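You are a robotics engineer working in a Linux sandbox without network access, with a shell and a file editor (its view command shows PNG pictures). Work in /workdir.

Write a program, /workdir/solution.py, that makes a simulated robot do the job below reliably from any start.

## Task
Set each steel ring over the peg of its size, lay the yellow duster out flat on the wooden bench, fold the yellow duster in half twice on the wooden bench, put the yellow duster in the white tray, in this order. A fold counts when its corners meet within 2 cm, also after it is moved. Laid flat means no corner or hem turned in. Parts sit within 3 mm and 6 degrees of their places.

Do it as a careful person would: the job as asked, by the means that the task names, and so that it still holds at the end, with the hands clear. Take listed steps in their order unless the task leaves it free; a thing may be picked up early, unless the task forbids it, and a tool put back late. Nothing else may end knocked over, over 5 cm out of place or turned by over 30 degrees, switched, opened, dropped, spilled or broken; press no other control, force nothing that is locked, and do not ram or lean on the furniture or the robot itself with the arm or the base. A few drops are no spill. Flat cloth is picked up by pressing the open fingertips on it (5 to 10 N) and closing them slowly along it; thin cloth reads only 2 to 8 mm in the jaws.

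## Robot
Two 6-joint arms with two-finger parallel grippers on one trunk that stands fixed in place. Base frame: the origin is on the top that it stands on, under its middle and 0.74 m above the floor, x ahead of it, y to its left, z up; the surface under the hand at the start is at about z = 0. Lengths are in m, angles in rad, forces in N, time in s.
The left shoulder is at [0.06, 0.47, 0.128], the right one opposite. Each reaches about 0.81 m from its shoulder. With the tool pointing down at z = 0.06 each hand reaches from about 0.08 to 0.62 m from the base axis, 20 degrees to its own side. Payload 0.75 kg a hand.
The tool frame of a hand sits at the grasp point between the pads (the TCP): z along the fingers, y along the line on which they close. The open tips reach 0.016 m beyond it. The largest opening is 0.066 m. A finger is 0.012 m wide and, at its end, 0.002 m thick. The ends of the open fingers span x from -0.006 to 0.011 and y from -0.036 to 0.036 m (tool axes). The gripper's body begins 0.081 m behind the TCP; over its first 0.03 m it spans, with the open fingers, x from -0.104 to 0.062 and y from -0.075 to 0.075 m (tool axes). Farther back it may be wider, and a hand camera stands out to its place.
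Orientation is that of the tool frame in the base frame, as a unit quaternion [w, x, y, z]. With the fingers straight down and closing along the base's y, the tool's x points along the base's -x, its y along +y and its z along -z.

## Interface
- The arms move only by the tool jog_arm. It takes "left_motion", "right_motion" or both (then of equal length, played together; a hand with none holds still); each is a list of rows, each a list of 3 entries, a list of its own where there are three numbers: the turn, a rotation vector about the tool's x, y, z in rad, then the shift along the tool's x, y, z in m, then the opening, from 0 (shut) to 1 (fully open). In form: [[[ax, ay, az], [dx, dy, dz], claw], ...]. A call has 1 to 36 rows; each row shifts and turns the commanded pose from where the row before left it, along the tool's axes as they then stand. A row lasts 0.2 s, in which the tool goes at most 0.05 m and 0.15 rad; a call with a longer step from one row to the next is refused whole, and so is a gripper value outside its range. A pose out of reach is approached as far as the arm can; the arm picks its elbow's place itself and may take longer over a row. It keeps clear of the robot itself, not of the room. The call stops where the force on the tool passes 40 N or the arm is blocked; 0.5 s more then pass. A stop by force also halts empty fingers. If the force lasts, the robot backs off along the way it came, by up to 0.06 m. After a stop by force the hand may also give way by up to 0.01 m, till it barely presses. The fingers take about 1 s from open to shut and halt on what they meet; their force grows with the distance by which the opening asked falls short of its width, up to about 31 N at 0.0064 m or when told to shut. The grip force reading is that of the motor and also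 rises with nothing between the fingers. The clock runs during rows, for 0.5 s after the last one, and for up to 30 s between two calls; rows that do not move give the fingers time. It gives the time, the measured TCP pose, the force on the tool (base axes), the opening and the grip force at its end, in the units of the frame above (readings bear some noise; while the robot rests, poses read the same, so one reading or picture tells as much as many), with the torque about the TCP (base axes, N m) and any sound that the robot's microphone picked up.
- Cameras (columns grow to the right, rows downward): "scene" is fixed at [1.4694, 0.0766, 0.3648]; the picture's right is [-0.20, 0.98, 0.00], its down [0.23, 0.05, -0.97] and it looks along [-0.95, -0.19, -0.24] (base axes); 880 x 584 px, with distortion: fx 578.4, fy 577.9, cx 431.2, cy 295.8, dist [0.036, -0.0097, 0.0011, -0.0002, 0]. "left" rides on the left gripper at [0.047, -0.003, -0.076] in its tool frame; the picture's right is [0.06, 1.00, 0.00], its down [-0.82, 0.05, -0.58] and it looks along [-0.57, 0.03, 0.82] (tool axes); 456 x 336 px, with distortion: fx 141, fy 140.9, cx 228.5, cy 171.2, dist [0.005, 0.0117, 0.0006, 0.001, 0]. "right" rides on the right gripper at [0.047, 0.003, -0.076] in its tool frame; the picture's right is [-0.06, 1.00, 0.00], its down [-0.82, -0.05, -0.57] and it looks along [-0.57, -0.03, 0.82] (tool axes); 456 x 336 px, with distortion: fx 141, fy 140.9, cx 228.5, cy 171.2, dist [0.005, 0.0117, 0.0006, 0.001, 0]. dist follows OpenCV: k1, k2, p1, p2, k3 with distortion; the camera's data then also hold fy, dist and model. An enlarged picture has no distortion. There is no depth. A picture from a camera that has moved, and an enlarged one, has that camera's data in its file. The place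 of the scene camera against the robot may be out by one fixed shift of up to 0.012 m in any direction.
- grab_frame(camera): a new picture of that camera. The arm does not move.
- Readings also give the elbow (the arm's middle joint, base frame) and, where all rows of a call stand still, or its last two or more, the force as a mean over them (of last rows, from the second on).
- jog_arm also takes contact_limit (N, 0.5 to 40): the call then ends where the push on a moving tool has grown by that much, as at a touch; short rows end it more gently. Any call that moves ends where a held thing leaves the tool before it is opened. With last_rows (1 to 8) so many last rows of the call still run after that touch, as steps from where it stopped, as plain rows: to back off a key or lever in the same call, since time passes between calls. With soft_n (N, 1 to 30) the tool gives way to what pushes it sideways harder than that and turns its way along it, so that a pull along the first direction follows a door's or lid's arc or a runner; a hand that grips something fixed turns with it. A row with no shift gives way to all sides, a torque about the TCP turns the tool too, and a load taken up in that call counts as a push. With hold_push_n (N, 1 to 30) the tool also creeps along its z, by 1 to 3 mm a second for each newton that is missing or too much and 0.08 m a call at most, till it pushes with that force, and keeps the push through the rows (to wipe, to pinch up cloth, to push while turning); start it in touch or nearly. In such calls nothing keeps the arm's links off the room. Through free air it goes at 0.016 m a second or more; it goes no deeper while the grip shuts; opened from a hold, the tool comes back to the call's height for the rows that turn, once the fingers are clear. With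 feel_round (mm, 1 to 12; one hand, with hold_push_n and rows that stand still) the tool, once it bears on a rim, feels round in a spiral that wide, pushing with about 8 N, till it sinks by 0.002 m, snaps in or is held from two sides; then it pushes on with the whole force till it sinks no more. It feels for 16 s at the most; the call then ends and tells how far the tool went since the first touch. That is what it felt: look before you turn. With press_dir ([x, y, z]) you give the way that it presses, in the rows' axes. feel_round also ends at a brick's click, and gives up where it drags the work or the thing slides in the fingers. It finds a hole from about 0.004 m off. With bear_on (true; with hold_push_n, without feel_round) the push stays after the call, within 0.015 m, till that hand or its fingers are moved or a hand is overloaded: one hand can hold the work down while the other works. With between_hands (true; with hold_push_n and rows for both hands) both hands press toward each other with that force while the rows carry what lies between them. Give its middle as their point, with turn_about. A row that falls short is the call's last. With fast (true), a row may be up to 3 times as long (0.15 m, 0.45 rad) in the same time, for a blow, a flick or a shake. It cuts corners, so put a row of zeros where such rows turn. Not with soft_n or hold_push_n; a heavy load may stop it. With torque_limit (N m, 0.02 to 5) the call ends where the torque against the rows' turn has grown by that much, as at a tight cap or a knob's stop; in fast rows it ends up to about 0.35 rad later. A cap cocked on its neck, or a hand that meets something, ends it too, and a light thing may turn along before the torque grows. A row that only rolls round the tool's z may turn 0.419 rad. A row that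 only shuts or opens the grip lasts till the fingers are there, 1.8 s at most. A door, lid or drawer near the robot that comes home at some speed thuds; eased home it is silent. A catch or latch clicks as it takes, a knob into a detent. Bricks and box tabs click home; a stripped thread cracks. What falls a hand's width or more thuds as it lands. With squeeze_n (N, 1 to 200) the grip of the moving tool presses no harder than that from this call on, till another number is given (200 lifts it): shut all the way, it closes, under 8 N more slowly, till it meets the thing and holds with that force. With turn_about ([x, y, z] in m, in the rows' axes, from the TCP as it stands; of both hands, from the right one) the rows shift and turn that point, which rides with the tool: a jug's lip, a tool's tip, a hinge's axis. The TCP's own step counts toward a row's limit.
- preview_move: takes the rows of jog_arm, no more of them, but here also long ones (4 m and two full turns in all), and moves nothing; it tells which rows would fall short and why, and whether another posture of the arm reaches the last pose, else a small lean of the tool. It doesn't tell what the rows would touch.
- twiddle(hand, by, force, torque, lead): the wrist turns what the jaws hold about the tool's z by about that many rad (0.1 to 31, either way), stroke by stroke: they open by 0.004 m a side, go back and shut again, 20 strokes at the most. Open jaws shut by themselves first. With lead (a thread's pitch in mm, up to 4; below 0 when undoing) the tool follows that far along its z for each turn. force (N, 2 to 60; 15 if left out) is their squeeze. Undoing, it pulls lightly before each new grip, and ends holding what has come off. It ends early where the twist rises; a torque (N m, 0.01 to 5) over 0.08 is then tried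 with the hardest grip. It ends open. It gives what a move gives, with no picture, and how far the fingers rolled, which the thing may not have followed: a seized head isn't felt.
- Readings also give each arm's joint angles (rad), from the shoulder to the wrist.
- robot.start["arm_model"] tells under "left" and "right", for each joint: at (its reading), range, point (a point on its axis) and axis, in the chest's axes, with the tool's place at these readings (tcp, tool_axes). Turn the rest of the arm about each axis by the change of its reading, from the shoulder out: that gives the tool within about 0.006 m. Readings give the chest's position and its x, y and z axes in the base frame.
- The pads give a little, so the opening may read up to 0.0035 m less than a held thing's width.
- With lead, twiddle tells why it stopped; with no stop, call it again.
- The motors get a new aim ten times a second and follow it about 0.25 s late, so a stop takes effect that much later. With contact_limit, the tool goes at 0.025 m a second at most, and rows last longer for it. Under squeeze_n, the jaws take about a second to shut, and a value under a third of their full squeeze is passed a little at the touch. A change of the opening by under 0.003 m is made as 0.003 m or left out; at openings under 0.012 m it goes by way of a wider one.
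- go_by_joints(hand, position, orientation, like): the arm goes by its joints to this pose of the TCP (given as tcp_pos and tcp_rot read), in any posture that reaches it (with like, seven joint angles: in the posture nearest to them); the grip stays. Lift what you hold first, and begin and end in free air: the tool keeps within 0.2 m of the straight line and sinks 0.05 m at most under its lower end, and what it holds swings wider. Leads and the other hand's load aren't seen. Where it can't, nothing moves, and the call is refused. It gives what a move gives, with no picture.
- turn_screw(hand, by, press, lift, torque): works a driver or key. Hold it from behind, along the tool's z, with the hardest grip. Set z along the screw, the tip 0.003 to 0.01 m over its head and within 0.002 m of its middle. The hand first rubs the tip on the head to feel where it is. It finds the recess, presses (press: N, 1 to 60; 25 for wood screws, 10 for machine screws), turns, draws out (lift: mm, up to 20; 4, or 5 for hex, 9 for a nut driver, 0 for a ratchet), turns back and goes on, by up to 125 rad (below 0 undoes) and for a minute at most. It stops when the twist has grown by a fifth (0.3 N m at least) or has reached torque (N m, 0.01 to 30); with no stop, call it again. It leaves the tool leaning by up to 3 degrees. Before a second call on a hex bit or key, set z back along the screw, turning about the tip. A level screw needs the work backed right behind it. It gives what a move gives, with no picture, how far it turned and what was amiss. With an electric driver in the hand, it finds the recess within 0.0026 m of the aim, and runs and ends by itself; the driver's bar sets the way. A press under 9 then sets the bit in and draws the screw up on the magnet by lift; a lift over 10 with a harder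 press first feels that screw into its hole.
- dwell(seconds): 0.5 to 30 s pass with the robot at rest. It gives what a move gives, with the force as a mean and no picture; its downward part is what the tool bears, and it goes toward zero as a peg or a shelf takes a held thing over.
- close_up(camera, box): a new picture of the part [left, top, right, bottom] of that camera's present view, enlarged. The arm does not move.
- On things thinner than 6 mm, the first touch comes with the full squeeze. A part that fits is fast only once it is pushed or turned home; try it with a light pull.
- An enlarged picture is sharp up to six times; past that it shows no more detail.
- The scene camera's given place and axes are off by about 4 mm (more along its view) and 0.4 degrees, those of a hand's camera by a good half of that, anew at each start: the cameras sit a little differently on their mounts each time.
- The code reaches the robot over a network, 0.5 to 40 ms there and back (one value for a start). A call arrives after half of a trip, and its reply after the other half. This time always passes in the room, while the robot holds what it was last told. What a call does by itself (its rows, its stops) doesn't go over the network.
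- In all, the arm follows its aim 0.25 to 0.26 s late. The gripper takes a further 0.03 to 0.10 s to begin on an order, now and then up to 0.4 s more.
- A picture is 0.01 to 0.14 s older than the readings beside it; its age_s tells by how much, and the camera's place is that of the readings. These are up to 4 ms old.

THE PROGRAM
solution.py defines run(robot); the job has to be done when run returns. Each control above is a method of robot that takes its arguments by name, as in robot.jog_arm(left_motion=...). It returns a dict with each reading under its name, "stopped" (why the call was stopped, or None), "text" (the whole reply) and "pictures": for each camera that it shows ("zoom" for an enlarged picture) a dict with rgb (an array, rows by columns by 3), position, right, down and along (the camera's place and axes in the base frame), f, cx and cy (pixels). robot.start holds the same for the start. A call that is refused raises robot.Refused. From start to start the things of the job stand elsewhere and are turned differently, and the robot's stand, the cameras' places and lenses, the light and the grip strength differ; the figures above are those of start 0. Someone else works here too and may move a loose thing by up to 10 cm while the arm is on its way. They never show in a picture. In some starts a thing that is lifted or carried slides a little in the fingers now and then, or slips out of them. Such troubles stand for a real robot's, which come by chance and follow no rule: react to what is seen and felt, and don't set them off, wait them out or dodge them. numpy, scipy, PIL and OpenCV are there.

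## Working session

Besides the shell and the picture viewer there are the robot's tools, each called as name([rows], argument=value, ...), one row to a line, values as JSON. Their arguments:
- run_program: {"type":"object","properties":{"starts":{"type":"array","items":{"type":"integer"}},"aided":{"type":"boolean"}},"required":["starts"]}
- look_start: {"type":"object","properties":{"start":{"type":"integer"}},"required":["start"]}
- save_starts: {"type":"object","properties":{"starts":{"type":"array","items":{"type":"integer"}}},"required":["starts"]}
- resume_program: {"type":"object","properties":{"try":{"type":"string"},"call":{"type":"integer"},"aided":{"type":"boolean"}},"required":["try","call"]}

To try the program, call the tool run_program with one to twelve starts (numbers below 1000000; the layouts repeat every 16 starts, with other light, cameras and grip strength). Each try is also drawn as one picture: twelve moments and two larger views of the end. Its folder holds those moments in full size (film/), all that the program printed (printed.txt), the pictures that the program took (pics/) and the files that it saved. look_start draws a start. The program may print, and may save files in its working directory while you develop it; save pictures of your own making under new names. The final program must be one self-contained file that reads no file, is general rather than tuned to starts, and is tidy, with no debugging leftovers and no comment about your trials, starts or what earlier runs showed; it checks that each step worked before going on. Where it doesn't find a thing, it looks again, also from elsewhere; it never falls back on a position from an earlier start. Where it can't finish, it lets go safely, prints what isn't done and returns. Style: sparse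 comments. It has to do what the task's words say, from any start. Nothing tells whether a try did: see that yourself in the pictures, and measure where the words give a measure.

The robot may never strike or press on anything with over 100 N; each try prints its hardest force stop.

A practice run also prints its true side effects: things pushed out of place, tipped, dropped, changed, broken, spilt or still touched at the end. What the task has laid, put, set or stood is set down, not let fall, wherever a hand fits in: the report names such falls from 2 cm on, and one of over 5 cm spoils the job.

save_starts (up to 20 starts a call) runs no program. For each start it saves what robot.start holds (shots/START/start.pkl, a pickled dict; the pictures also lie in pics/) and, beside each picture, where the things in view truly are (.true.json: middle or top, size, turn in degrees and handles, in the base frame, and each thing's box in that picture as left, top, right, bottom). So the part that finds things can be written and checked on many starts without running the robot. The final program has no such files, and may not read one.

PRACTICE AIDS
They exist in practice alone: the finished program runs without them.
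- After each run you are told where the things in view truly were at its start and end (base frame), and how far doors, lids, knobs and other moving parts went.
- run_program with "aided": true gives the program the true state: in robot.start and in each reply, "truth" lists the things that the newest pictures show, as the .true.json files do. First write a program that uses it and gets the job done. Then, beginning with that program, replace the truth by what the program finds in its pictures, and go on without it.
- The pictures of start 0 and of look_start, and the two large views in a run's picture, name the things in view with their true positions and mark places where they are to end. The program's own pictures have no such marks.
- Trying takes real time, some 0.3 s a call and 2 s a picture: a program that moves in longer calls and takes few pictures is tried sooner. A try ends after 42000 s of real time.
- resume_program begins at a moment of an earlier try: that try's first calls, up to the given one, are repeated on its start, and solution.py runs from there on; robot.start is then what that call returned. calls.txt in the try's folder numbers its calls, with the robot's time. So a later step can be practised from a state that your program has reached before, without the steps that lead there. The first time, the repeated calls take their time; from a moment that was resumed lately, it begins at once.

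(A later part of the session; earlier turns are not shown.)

View /tmp/a.png

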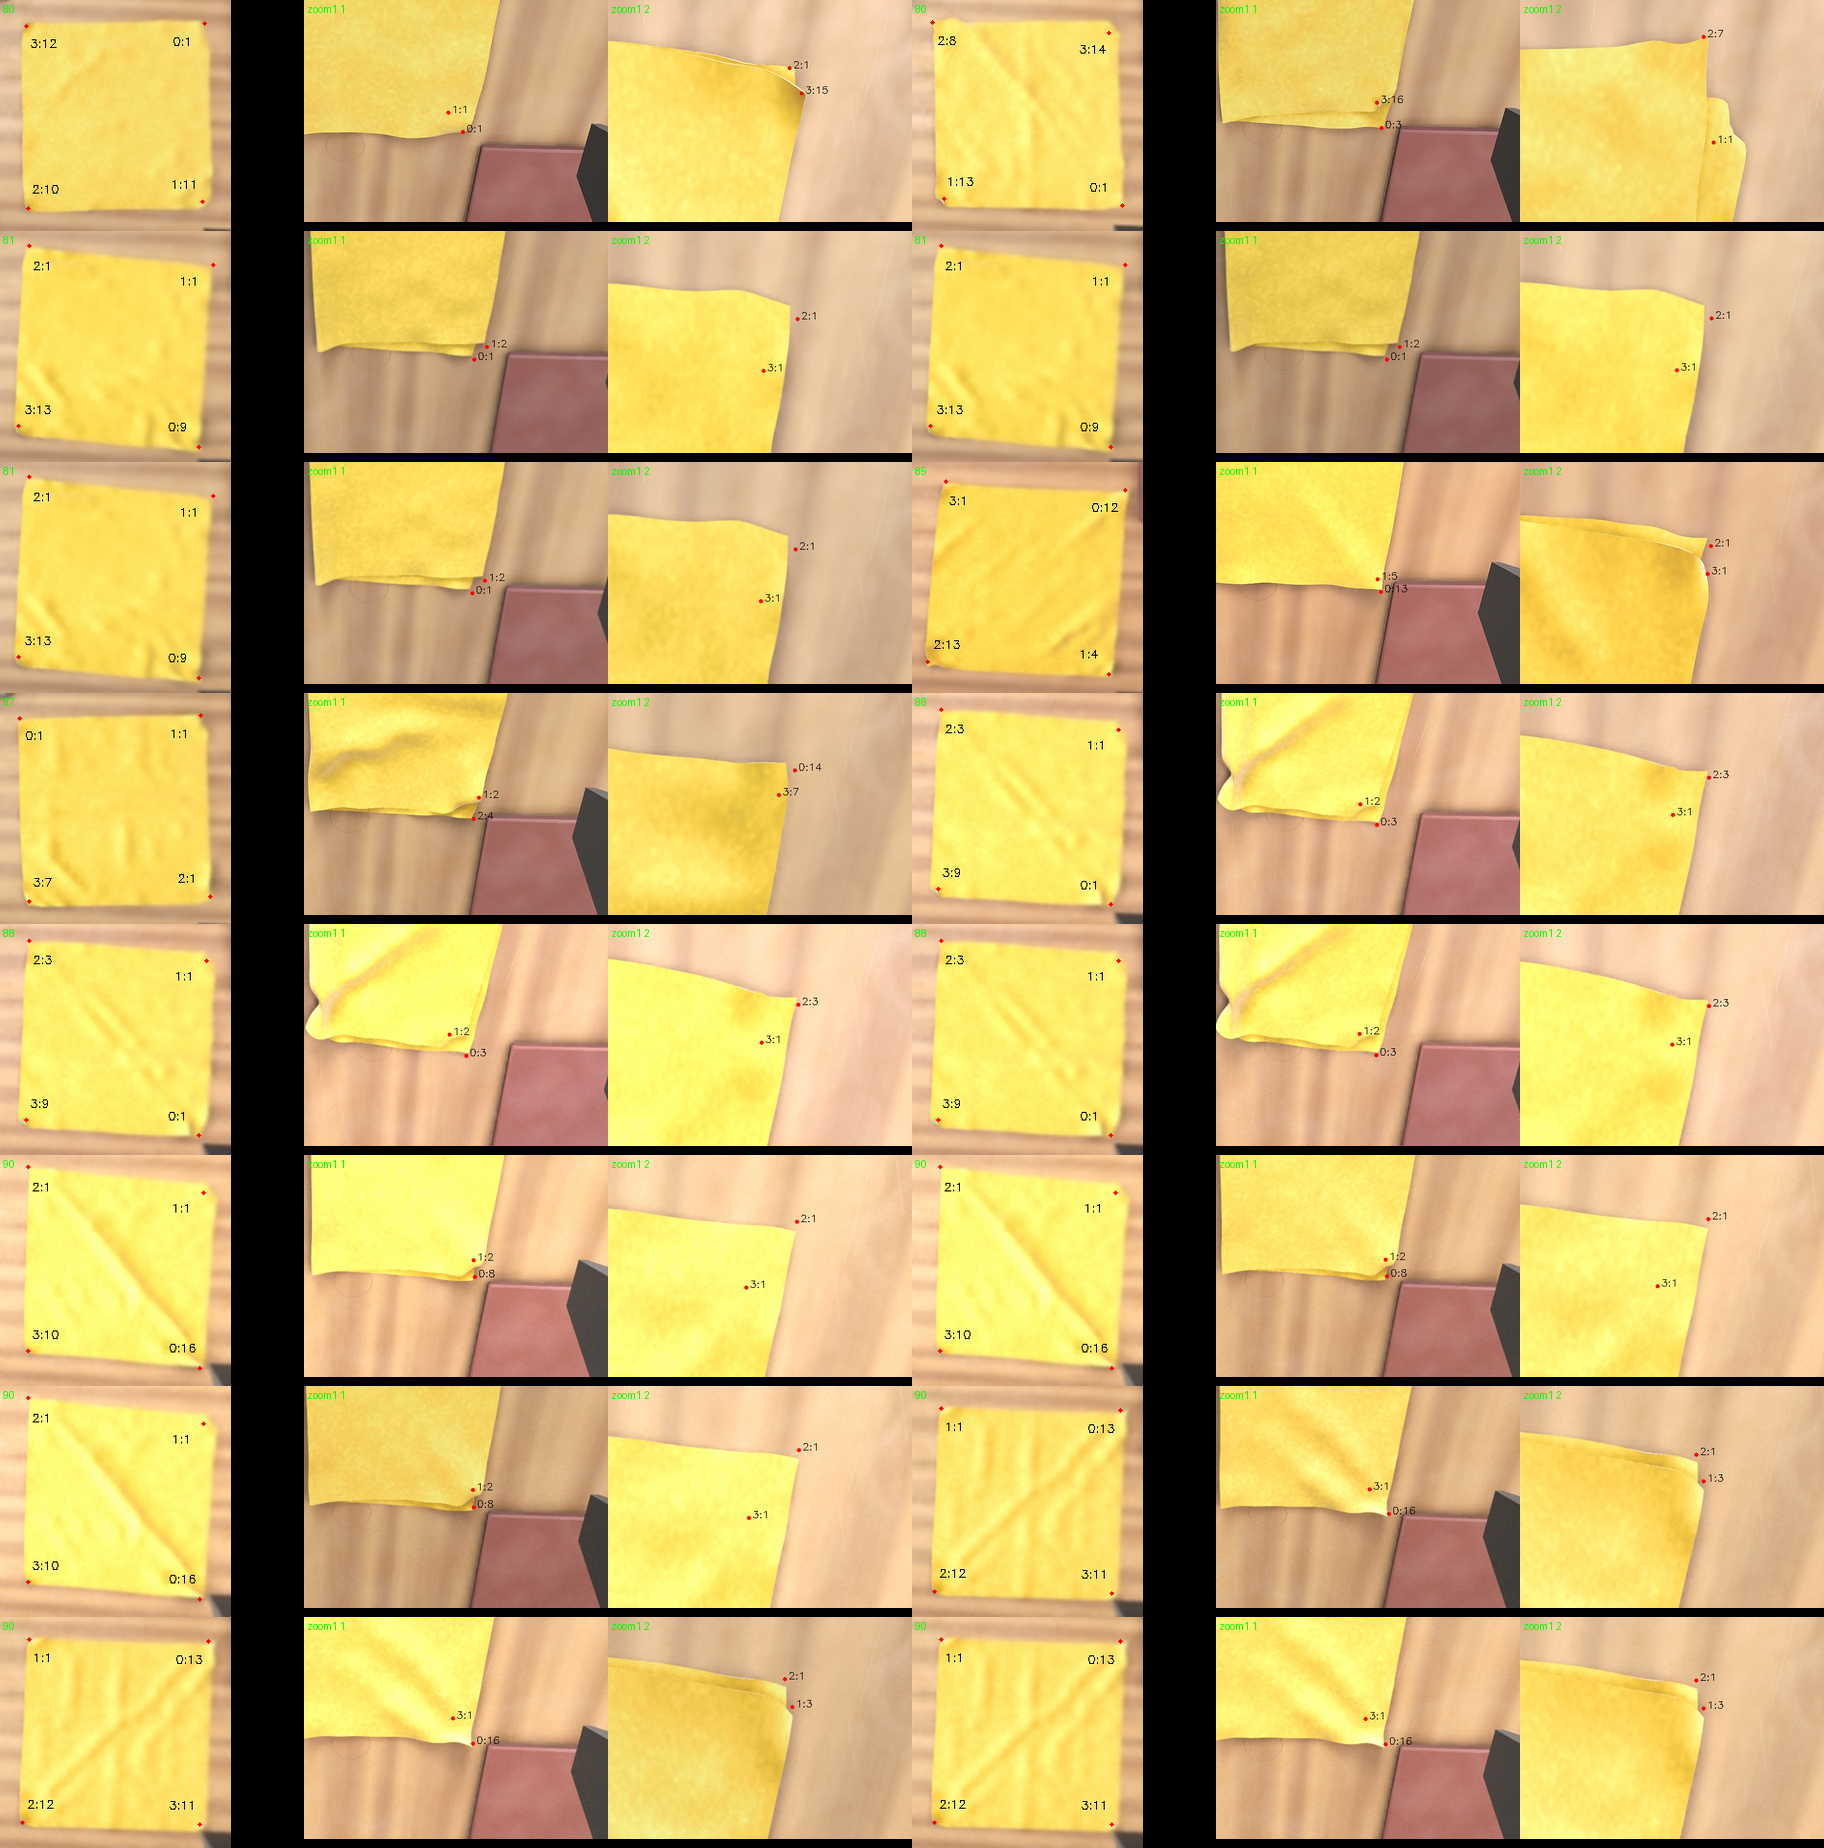

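```bash
cd /workdir; wc -l src/*.py exp/m1.py; cat src/cloth.py
```

```text
   483 src/cloth.py
   372 src/cloth_v2.py
   451 src/cloth_v3.py
   324 src/core.py
   152 src/core_old.py
   273 src/core_v1.py
   105 src/dev.py
   362 src/rings.py
   312 src/rings_v1.py
   300 src/see.py
   151 src/see_old.py
   291 src/see_v1.py
   159 src/sheet.py
    26 exp/m1.py
  3761 total


NEAR = 0.15
AHEAD, LEFT = level(0.0), level(np.pi / 2)
LOOKOUTS = ((0.3, 0.1), (0.55, 0.1), (0.5, 0.35), (0.4, -0.15))
HOLDS = 0.0008
STYLES = {"plain": (0.008, [(0.0, 0.06)]), "wipe": (0.009, [(0.022, 0.003), (0.03, 0.055)]),
          "long": (0.009, [(0.04, 0.0), (0.048, 0.055)]), "topple": (0.018, [(0.015, -0.004), (0.036, -0.012), (0.04, 0.05)])}


def across(hand, corner, forward):
    """The yaw that closes the jaws along a corner's middle line and points most nearly forward."""
    yaws = heading(corner.inward) + np.array([0.5, -0.5]) * np.pi
    return max(yaws, key=lambda yaw: level(yaw) @ forward - 9 * (abs(wrap(yaw - hand.bearing(corner.tip))) > 2.6))


def tips_at(hand, point, yaw, tilt=0.0, roll=0.0, give=BOTH):
    """A pose with the lower edge of the fingertips at the point."""
    pose = hand.pose(np.array(point), yaw, tilt, TIP * UP, 0.006, roll, give)
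    return moved(pose, -axes_of(pose)[:, 0] * np.clip(0.025 * pose[4], -0.005, 0.005))


def over(hand, corner, forward, depth, lean=0.0):
    """A pose with the fingertips that far inside a corner, the outer one lower by the lean."""
    yaw = across(hand, corner, forward)
    roll = lean * np.sign(level(yaw + np.pi / 2) @ corner.inward)
    return tips_at(hand, corner.tip + depth * corner.inward, yaw, 0.0, roll, give=TILT)


def strain(hand, corner, forward):
    """How far the tool has to tilt to pinch a corner."""
    with suppress(Trouble):
        if norm((corner.tip - hand.shoulder)[:2]) > 0.21:
            return abs(over(hand, corner, forward, 0.01)[4])
    return np.pi


class Duster:
    """Lays the duster flat, folds it twice and puts it in the tray."""

    def __init__(self, body, lane):
        self.body, self.lane = body, lane
        self.spot = np.array([0.46, lane, 0.0])
        self.floor = {hand: 0.001 for hand in body.hands}
        self.depth = {}
        self.folds = 0
        self.smoothed = False
        self.failures = 0
        self.hung_by = None
        self.tray = None
        self.done = False

    def run(self):
        for _ in range(50):
            try:
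                self.step(self.overview())
                self.failures = 0
            except Trouble as trouble:
                self.failures += 1
                pass  # PRINT
                log('TROUBLE', trouble)  # dev
                self.let_go()
            if self.done:
                return

    def step(self, sheet):
        frame, corners = sheet.frame(), sheet.four()
        size, flaws = sides(frame), np.array([corner.flaw for corner in corners])
        dev_sheet(self, sheet)  # dev
        if sheet.area > 0.9 and size.min() > 0.27:
            self.folds = 0
            curled = flaws > V['curl']
            if curled.any() and not self.smoothed and sheet.area > 0.94:
                self.smoothed = True
                for index in np.flatnonzero(curled)[::-1]:
                    self.iron(frame[index])
            elif sheet.area > V['area'] and sides(corners).min() > V['side'] and flaws.max() < V['flaw']:
                self.first_fold(sheet)
            else:
                self.spread(sheet)
        elif self.folds == 1 and size[0] < 0.19 and size[1] < 0.33 and sheet.area > 0.36 and self.failures < 2:
            self.second_fold(sheet)
        elif self.folds == 2 and size.max() < 0.21 and sheet.area > 0.17 and self.failures < 2:
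            if self.in_tray(sheet.outline, 0.012).all():
                self.done = True
            elif self.in_tray(sheet.outline, 0.03).any():
                self.spread(sheet)
            else:
                self.stow(sheet)
        else:
            self.spread(sheet)

    def look(self, spot, distance):
        hand = self.body.left
        pose = hand.pose(spot, -np.pi / 2, 0.0, eye(distance, 0.13), give=BOTH)
        self.bring(hand, pose, 0.1, grip=JAW, hold=1)
        return self.body.picture(hand, spot, 0.75 / distance)

    def bring(self, hand, pose, height, **options):
        """Travels with one hand; the other gets out of the way unless it holds the duster."""
        if self.body.other(hand).grip:
            self.part()
            self.body.alone(hand, pose, height, **options)
        else:
            self.body.travel({hand: pose}, height, **options)

    def part(self):
        """Draws the right hand off sideways where the two stand too close to turn."""
        left, right = self.body.hands
        gap = at(right.aim - left.aim, 0.0)
        if norm(gap) < 0.2:
            lifted = moved(right.aim, 0.02 * unit(gap) + max(0.0, 0.08 - right.aim[2]) * UP)
            self.body.move({right: [lifted, moved(lifted, -0.22 * LEFT)]})

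    def overview(self):
        DEV['tag'] = f'over{self.folds}'  # dev
        for spot in (self.spot, *(at(place, 0.0) for place in LOOKOUTS)):
            with suppress(Trouble):
                for distance in ((0.5, 0.44, 0.32)[self.folds], 0.5, 0.53):
                    sheet = Sheet(self.look(spot, distance), spot, 0.3, 0.002 + 0.002 * self.folds)
                    spot = self.spot = sheet.middle
                    if sheet.whole:
                        break
                return sheet
        raise Trouble("the duster is not to be seen")

    def follow(self, legs, **options):
        """Moves the hands that hold the duster along a list of {hand: pose}."""
        if not self.body.move({hand: [leg[hand] for leg in legs] for hand in legs[0]}, **options):
            raise Trouble("the duster slipped or an arm was held up")

    def let_go(self):
        """Clears the empty hands away, lowers what the others hold and opens them."""
        body = self.body
        holding = [hand for hand in body.hands if hand.grip < 0.1]
        middle = np.mean([hand.tips for hand in holding or body.hands], 0)
        if holding and middle[2] > 0.075:
            with suppress(Trouble):
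                for hand in set(body.hands) - set(holding):
                    body.travel({hand: hand.rest})
            shift = at(np.clip(middle[:2] - [0.7 * middle[2], 0], [0.2, self.lane - 0.1], [0.42, self.lane + 0.15]) - middle[:2], 0.0)
            with suppress(Trouble):
                self.follow([{hand: tips_at(hand, at(hand.tips + shift, 0.04), *hand.aim[3:5]) for hand in holding}])
< truncated lines 203-295 >
...d=0.08)

    def iron(self, corner):
        """Pins the duster with one finger and skims the other out over a corner."""
        DEV['step'] = 'iron'  # dev
        hand = min(self.body.hands, key=lambda hand: strain(hand, corner, level(hand.bearing(corner.tip))) - 0.1 * hand.sign)
        openings = np.linspace(0.012, JAW, 8)
        path = [over(hand, corner, level(hand.bearing(corner.tip)), V['pin'] - width / 2, lean=-V['skim']) for width in openings]
        self.bring(hand, moved(path[0], 0.04 * UP), 0.07, grip=openings[0])
        self.press({hand: path[0]}, openings[0], 1, 5.0)
        self.stroke({hand: path}, openings)
        log('IRON', hand.side, (corner.tip[:2] * 1000).round(), DEV['info'][hand], hand.force)  # dev
        self.body.shift(hand, 0.05 * UP, speed=0.1)

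    def spread(self, sheet):
        left, right = self.body.hands
        folded, self.folds, self.smoothed = self.folds, 0, False
        pairs = []
        for ours, theirs in permutations(sheet.corners, 2):
            hem, length = unit(ours.tip - theirs.tip), norm(ours.tip - theirs.tip)
            facing = min((theirs.edges @ hem).max(), (ours.edges @ -hem).max())
            if 0.24 < length < 0.31 and hem[1] > -0.1 and facing > 0.9 and max(ours.flaw, theirs.flaw) < 4.2:
                cost = ours.flaw + theirs.flaw + 100 * max(0.0, SIDE - 0.005 - length) + 2 * (1 - hem[1]) - 1.5 * (ours.tip + theirs.tip)[0]
                if max(strain(left, ours, -hem), strain(right, theirs, hem)) < 0.6:
                    pairs.append((cost, ours, theirs, hem))
        if pairs and self.failures < 2 and not folded:
            _, ours, theirs, hem = min(pairs, key=lambda pair: pair[0])
            DEV['step'] = 'pair'  # dev
            seen = self.take({left: ours, right: theirs}, {left: -hem, right: hem})
            self.lay_out(norm(seen[left].tip - seen[right].tip))
            return
        hung_by, self.hung_by = self.hung_by, None
        toward = level(left.bearing(sheet.middle))
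        corners = [corner for corner in sheet.corners if strain(left, corner, toward) < 0.5 and corner.flaw < 9]
        if not corners or folded or self.failures % 3 == 2 or self.in_tray(sheet.outline, 0.03).any():
            self.shake_out(sheet)
            return

        def cost(corner):
            reach = max(0.0, norm(corner.tip - left.shoulder) - 0.42)
            return corner.flaw + 30 * reach - (15 * norm(corner.tip - sheet.middle) if hung_by is None else 70 * norm(corner.tip - hung_by))

        corner = min(corners, key=cost)
        DEV['step'] = 'first'  # dev
        aside = corner.flaw < 4 and sheet.area > 0.36 and not self.failures
        self.take({left: corner}, {left: toward}, *((0.042, 0.05) if aside else (0.036,)))
        self.trail(left)
        self.open_up()

    def shake_out(self, sheet):
        """Hangs the duster up by its middle, so that a corner comes to show."""
        point = sheet.deepest()
        hand = self.body.left if norm((point - self.body.left.shoulder)[:2]) < 0.62 else self.body.right
        DEV['step'] = 'middle'  # dev
        self.gather(hand, point, hand.bearing(point), 0.055)
        if self.in_tray(sheet.outline, 0.03).any():
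            self.follow([{hand: tips_at(hand, at(point, 0.33), hand.aim[3])}])
        self.trail(hand)
        self.let_go()

    def open_up(self):
        """Takes the corner that trails from the left hand, then its neighbour, and lays the duster out."""
        body, (left, right) = self.body, self.body.hands
        DEV['step'], DEV['tag'] = 'trail', 'trail'  # dev
        spot = at(left.tips, 0.0) - 0.32 * LEFT
        body.travel({right: right.pose(spot, np.pi / 2, 0.0, eye(0.33, 0.1), give=BOTH)}, grip=JAW)
        sheet = Sheet(body.picture(right, spot, 1.8), spot, 0.24)
        dev_cloth('trail')  # dev
        corner = min(sheet.corners, key=lambda corner: corner.flaw - 70 * norm(corner.tip - left.tips), default=None)
        if corner is None or norm(corner.tip - left.tips) < 0.27 or strain(right, corner, level(0.5)) > 0.6:
            log('SHORT')  # dev
            self.let_go()
            return
        corner = self.take({right: corner}, {right: level(0.5)})[right]
        self.hung_by = None
        width = min(0.375, norm(corner.tip - left.tips) - 0.012)
        yaw = np.clip(right.aim[3], -0.3, 0.8)
        self.drape(width, min(0.26, SIDE ** 2 / (width + 0.03) - 0.011), {left: (-1.2, -1.57), right: (yaw, yaw)})
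        body.move({left: left.aim}, grip=0.03)

        DEV['step'], DEV['tag'] = 'apex', 'apex'  # dev
        spot = self.spot = np.array([0.3, self.lane, 0.0])
        sheet = Sheet(self.look(spot, 0.42), spot, 0.25)
        dev_cloth('apex')  # dev
        held = at(right.tips, 0.0)
        corners = [corner for corner in sheet.corners if 0.19 < norm(corner.tip - held) < 0.3 and corner.tip[0] > NEAR + 0.09]
        corner = min(corners, key=lambda corner: corner.flaw - 30 * corner.tip[0], default=None)
        if corner is None:
            raise Trouble("no second corner shows")
        corner = self.take({left: corner}, {left: unit(held - corner.tip)})[left]
        self.lay_out(norm(corner.tip - held) + 0.018)

    def trail(self, hand):
        """Lets the duster hang from one hand and draws it out on the bench, so that a corner trails."""
        yaw = -hand.sign * np.pi / 2
        start = hand.tips
        path = [((start[0] + 0.27) / 2, start[1], 0.2, 0.3), (0.27, -0.12 * hand.sign, 0.43, 0.9), (0.26, -0.13 * hand.sign, 0.4, 0.9),
                (0.25, 0.02 * hand.sign, 0.34, 0.7), (0.25, 0.2 * hand.sign, 0.19, 0.5), (0.25, 0.38 * hand.sign, 0.04, 0.4)]
        if hand is self.body.right:
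            path = path[:3] + [(0.25, 0.0, 0.2, 0.5), (0.25, -0.1, 0.04, 0.3)]
        self.follow([{hand: tips_at(hand, point[:3], yaw, point[3])} for point in path], speed=0.2)
        self.hung_by = at(hand.tips, 0.0)
        self.spot = self.hung_by - 0.13 * hand.sign * LEFT

    def drape(self, width, length, yaws):
        """Hangs the duster between the hands and draws it down on the bench toward the robot."""
        def both(x, z, share, tilt):
            return {hand: tips_at(hand, (x, self.lane + hand.sign * width / 2, z), np.interp(share, (0, 1), yaws[hand]),
                                  tilt * abs(np.sin(yaws[hand][0]))) for hand in yaws}

        knee = NEAR + length - 0.047
        middle = np.mean([hand.tips[0] for hand in yaws])
        self.follow([both((middle + 0.35) / 2, 0.16, 0, 0.3), both(knee + 0.03, length + 0.06, 0, 0.7),
                     both(knee + 0.17, length + 0.055, 0, 0.9)], hold=1)
        dev_hang(self.body)  # dev
        self.follow([both(knee + 0.18, length + 0.024, 0, 0.9), both(knee, length - 0.037, 0.15, 0.7),
                     both((knee + NEAR) / 2 + 0.01, length / 2, 0.55, 0.4), both(NEAR + 0.025, 0.035, 1, 0.1)], speed=0.15)

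    def lay_out(self, hem):
        """Lays the duster out from two corners that were seen that far apart."""
        left, right = self.body.hands
        inset = sum(self.depth.values()) / np.sqrt(2)
        width = min(SIDE - 0.002, hem + 0.055) - inset
        self.drape(width, SIDE - 0.007, {left: (-1.15, -2.3), right: (1.15, 2.3)})
        corners = {hand: Corner((NEAR, self.lane + hand.sign * (width + inset) / 2), [AHEAD, -hand.sign * LEFT]) for hand in (left, right)}
        self.set_down({hand: tips_at(hand, corner.tip + self.depth[hand] * corner.inward, across(hand, corner, -hand.sign * LEFT))
                       for hand, corner in corners.items()},
                      {hand: -corner.inward for hand, corner in corners.items()}, V['down0'])
        self.spot = np.array([NEAR + SIDE / 2, self.lane, 0.0])
        DEV['lays'] += 1; V.update(dict(area=0.92, side=0.26, flaw=5.5) if DEV['lays'] >= 3 else {})  # dev

    def first_fold(self, sheet):
        left, right = self.body.hands
        corners = sheet.four()
        DEV['step'] = 'fold1'  # dev
        lines = {left: (corners[2], corners[3]), right: (corners[0], corners[1])}
        depths = {hand: V['inset1'] - sheet.bulge(*pair) for hand, pair in lines.items()}
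        self.crease(lines, depths, 0.0, V['open1'])
        self.hang(np.array([0.225, min(0.05, self.lane - 0.035), 0.0]), -AHEAD, V['open1'], V['down1'])

    def second_fold(self, sheet):
        left, right = self.body.hands
        pair = sheet.four()[1:3]
        DEV['step'] = 'fold2'  # dev
        depths = {left: V['inset2'] - sheet.bulge(*pair), right: -V['inset2'] - sheet.bulge(*pair, min)}
        gap = depths[right] - depths[left]
        if gap < 0.065:
            raise Trouble("the folded duster is too narrow")
        facing = V['facing']
        tilt = next(tilt for tilt in np.arange(0.1, 1.0, 0.02) if (0.104 if facing else 0.062) * np.cos(tilt) - 0.097 * np.sin(tilt) < gap / 2 - 0.01)
        self.crease({left: pair, right: pair}, depths, tilt if facing else -tilt, V['open2'])
        self.hang(np.array([0.26, 0.1, 0.0]), LEFT, V['open2'], V['down2'])

    def crease(self, lines, depths, tilt, opening):
        """Pinches up a ridge at two places, each that deep on the line that halves the way between two corners."""
        body, (left, right) = self.body, self.body.hands

        def poses(shift, rise):
            places = {hand: halving(*lines[hand], depths[hand]) for hand in lines}
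            line = unit(places[left] - places[right])
            return {hand: tips_at(hand, place + shift * hand.sign * line + rise * UP, heading(hand.sign * line * (1 if tilt < 0 else -1)),
                                  tilt - 0.22 * (tilt < 0 < rise and hand is right), give=ROLL if rise else TILT) for hand, place in places.items()}

        hovers = poses(0.03 * bool(tilt), 0.14)
        if tilt:
            body.travel({hand: np.r_[hand.rest[:3], hovers[hand][3:]] for hand in hovers})
        body.travel(hovers, grip=opening, hold=1)
        for hand, pair in lines.items():
            DEV['tag'] = f"line {DEV['step']}"  # dev
            view = body.picture(hand, halving(*pair, 0.0), 1.5)
            lines[hand] = [Sheet(view, corner.tip, 0.09, 0.002 + 0.001 * self.folds).near(corner.tip, 0.04) for corner in pair]
            for old, new in zip(pair, lines[hand]): dev_tip(hand, old, new)  # dev
            if None in lines[hand]:
                raise Trouble("a corner of the duster is not where it was")
        places = poses(0.0, 0.0)
        body.move({hand: moved(pose, 0.04 * UP) for hand, pose in places.items()})
        self.press(places, opening, 1 + self.folds, V['push'])
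        dev_ridge(body, 'before', False)  # dev
        openings = np.linspace(opening, 0.0, int(opening / V['pace']) + 1)
        self.stroke({hand: [pose] * len(openings) for hand, pose in places.items()}, openings)
        dev_ridge(body, 'after', True)  # dev
        body.move({hand: moved(hand.aim, 0.06 * UP) for hand in places}, speed=0.08)
        for hand in places: dev_pinch(self.body, hand, opening, DEV['info'][hand])  # dev
        if min(left.width, right.width) < HOLDS:
            raise Trouble("the duster cannot be pinched there")

    def hang(self, end, way, opening, style):
        """Lifts the ridge until both halves hang, and draws them down on the bench that way, the fold leading."""
        left, right = self.body.hands
        middle, half = at(left.tips + right.tips, 0.0) / 2, at(left.tips - right.tips, 0.0) / 2
        swing = (heading(way) - heading(half)) % np.pi - np.pi / 2
        length, grips = (SIDE - opening) / 2, {hand: hand.aim[3:5] for hand in (left, right)}

        def both(point, z, share=1.0):
            return {hand: hand.pose(at(point + hand.sign * turn(share * swing * UP) @ half, z), yaw + share * swing, tilt, TIP * UP, 0.006, give=ROLL)
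                    for hand, (yaw, tilt) in grips.items()}

        knee = end - (length - 0.035) * way
        self.follow([both(middle, length + 0.05, 0.0), both(knee - 0.16 * way, length + 0.05)], speed=0.12, hold=2)
        dev_hang(self.body)  # dev
        self.follow([both(knee - 0.16 * way, length + 0.022), both(knee, length - 0.04), both(end - 0.02 * way, 0.04)], speed=V['laying'])
        self.set_down(both(end, 0.001 + 0.002 * self.folds), dict.fromkeys(grips, way), style)
        self.folds += 1
        self.spot = end - 0.05 * way

    def in_tray(self, points, margin):
        if self.tray is None:
            return np.zeros(len(points), bool)
        return abs((points - self.tray[:3]) @ turn(self.tray[3] * UP)).max(1) < TRAY + margin

    def see_tray(self):
        DEV['tag'] = 'tray'  # dev
        for place in ((0.55, self.lane + 0.25), (0.45, 0.42), (0.55, 0.1)):
            spot = at(place, 0.0)
            self.tray = find_tray(self.look(spot, 0.42), spot, 0.3)
            if self.tray is not None:
                return
        raise Trouble("the tray is not to be seen")

    def stow(self, sheet):
        """Tows the packet by its last fold along the bench and over the tray's rim."""
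        hand, frame = self.body.left, sheet.frame()[2:]
        self.see_tray()
        DEV['step'] = 'stow'  # dev
        for opening, depth, step in (V['stow'], (0.044, 0.038, 0.0027), (0.048, 0.042, 0.002)):
            spot, forward = halving(*frame, 0.0), unit(frame[0].tip - frame[1].tip)
            self.bring(hand, hand.pose(spot, heading(forward), spot=eye(0.26, 0.1), give=BOTH), 0.1, grip=JAW, hold=1)
            DEV['tag'] = 'take stow'  # dev
            sheet = Sheet(self.body.picture(hand, spot, 1.7), spot, 0.22, 0.005)
            frame = sheet.frame()[2:]
            place = Corner(halving(*frame, -sheet.bulge(*frame)), 2 * [np.cross(forward, UP)])
            self.pinch({hand: place}, {hand: forward}, opening, depth, step, 5.0)
            if hand.width > 2 * HOLDS:
                break
        else:
            raise Trouble("the duster cannot be pinched there")
        way = level(self.tray[3] + np.pi / 2 * np.round((hand.bearing(self.tray) - self.tray[3]) / (np.pi / 2)))
        path = [at(hand.tips, 0.03)] + [at(self.tray[:3] + run * way, z + self.floor[hand])
                                        for run, z in ((-0.33, 0.03), (-0.22, 0.035), (-0.15, 0.06), (-0.08, 0.06), (0.025, 0.04))]
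        tail, legs = at(hand.tips, 0.0) - 0.08 * np.cross(UP, forward), []
        for first, last in zip(path, path[1:]):
            for point in np.linspace(first, last, int(norm(last - first) / 0.02) + 2)[1:]:
                tail = at(point, 0.0) + 0.08 * unit(tail - at(point, 0.0))
                legs.append({hand: tips_at(hand, point, heading(point - tail) - np.pi / 2)})
        self.follow(legs[:10], speed=0.11); dev_hang(self.body); legs = legs[10:]  # dev
        self.follow(legs, speed=0.11)
        self.set_down({hand: tips_at(hand, at(self.tray[:3] + 0.045 * way, 0.008), heading(way) - np.pi / 2)}, {hand: way}, V['down3'])
        self.spot = self.tray[:3]
```

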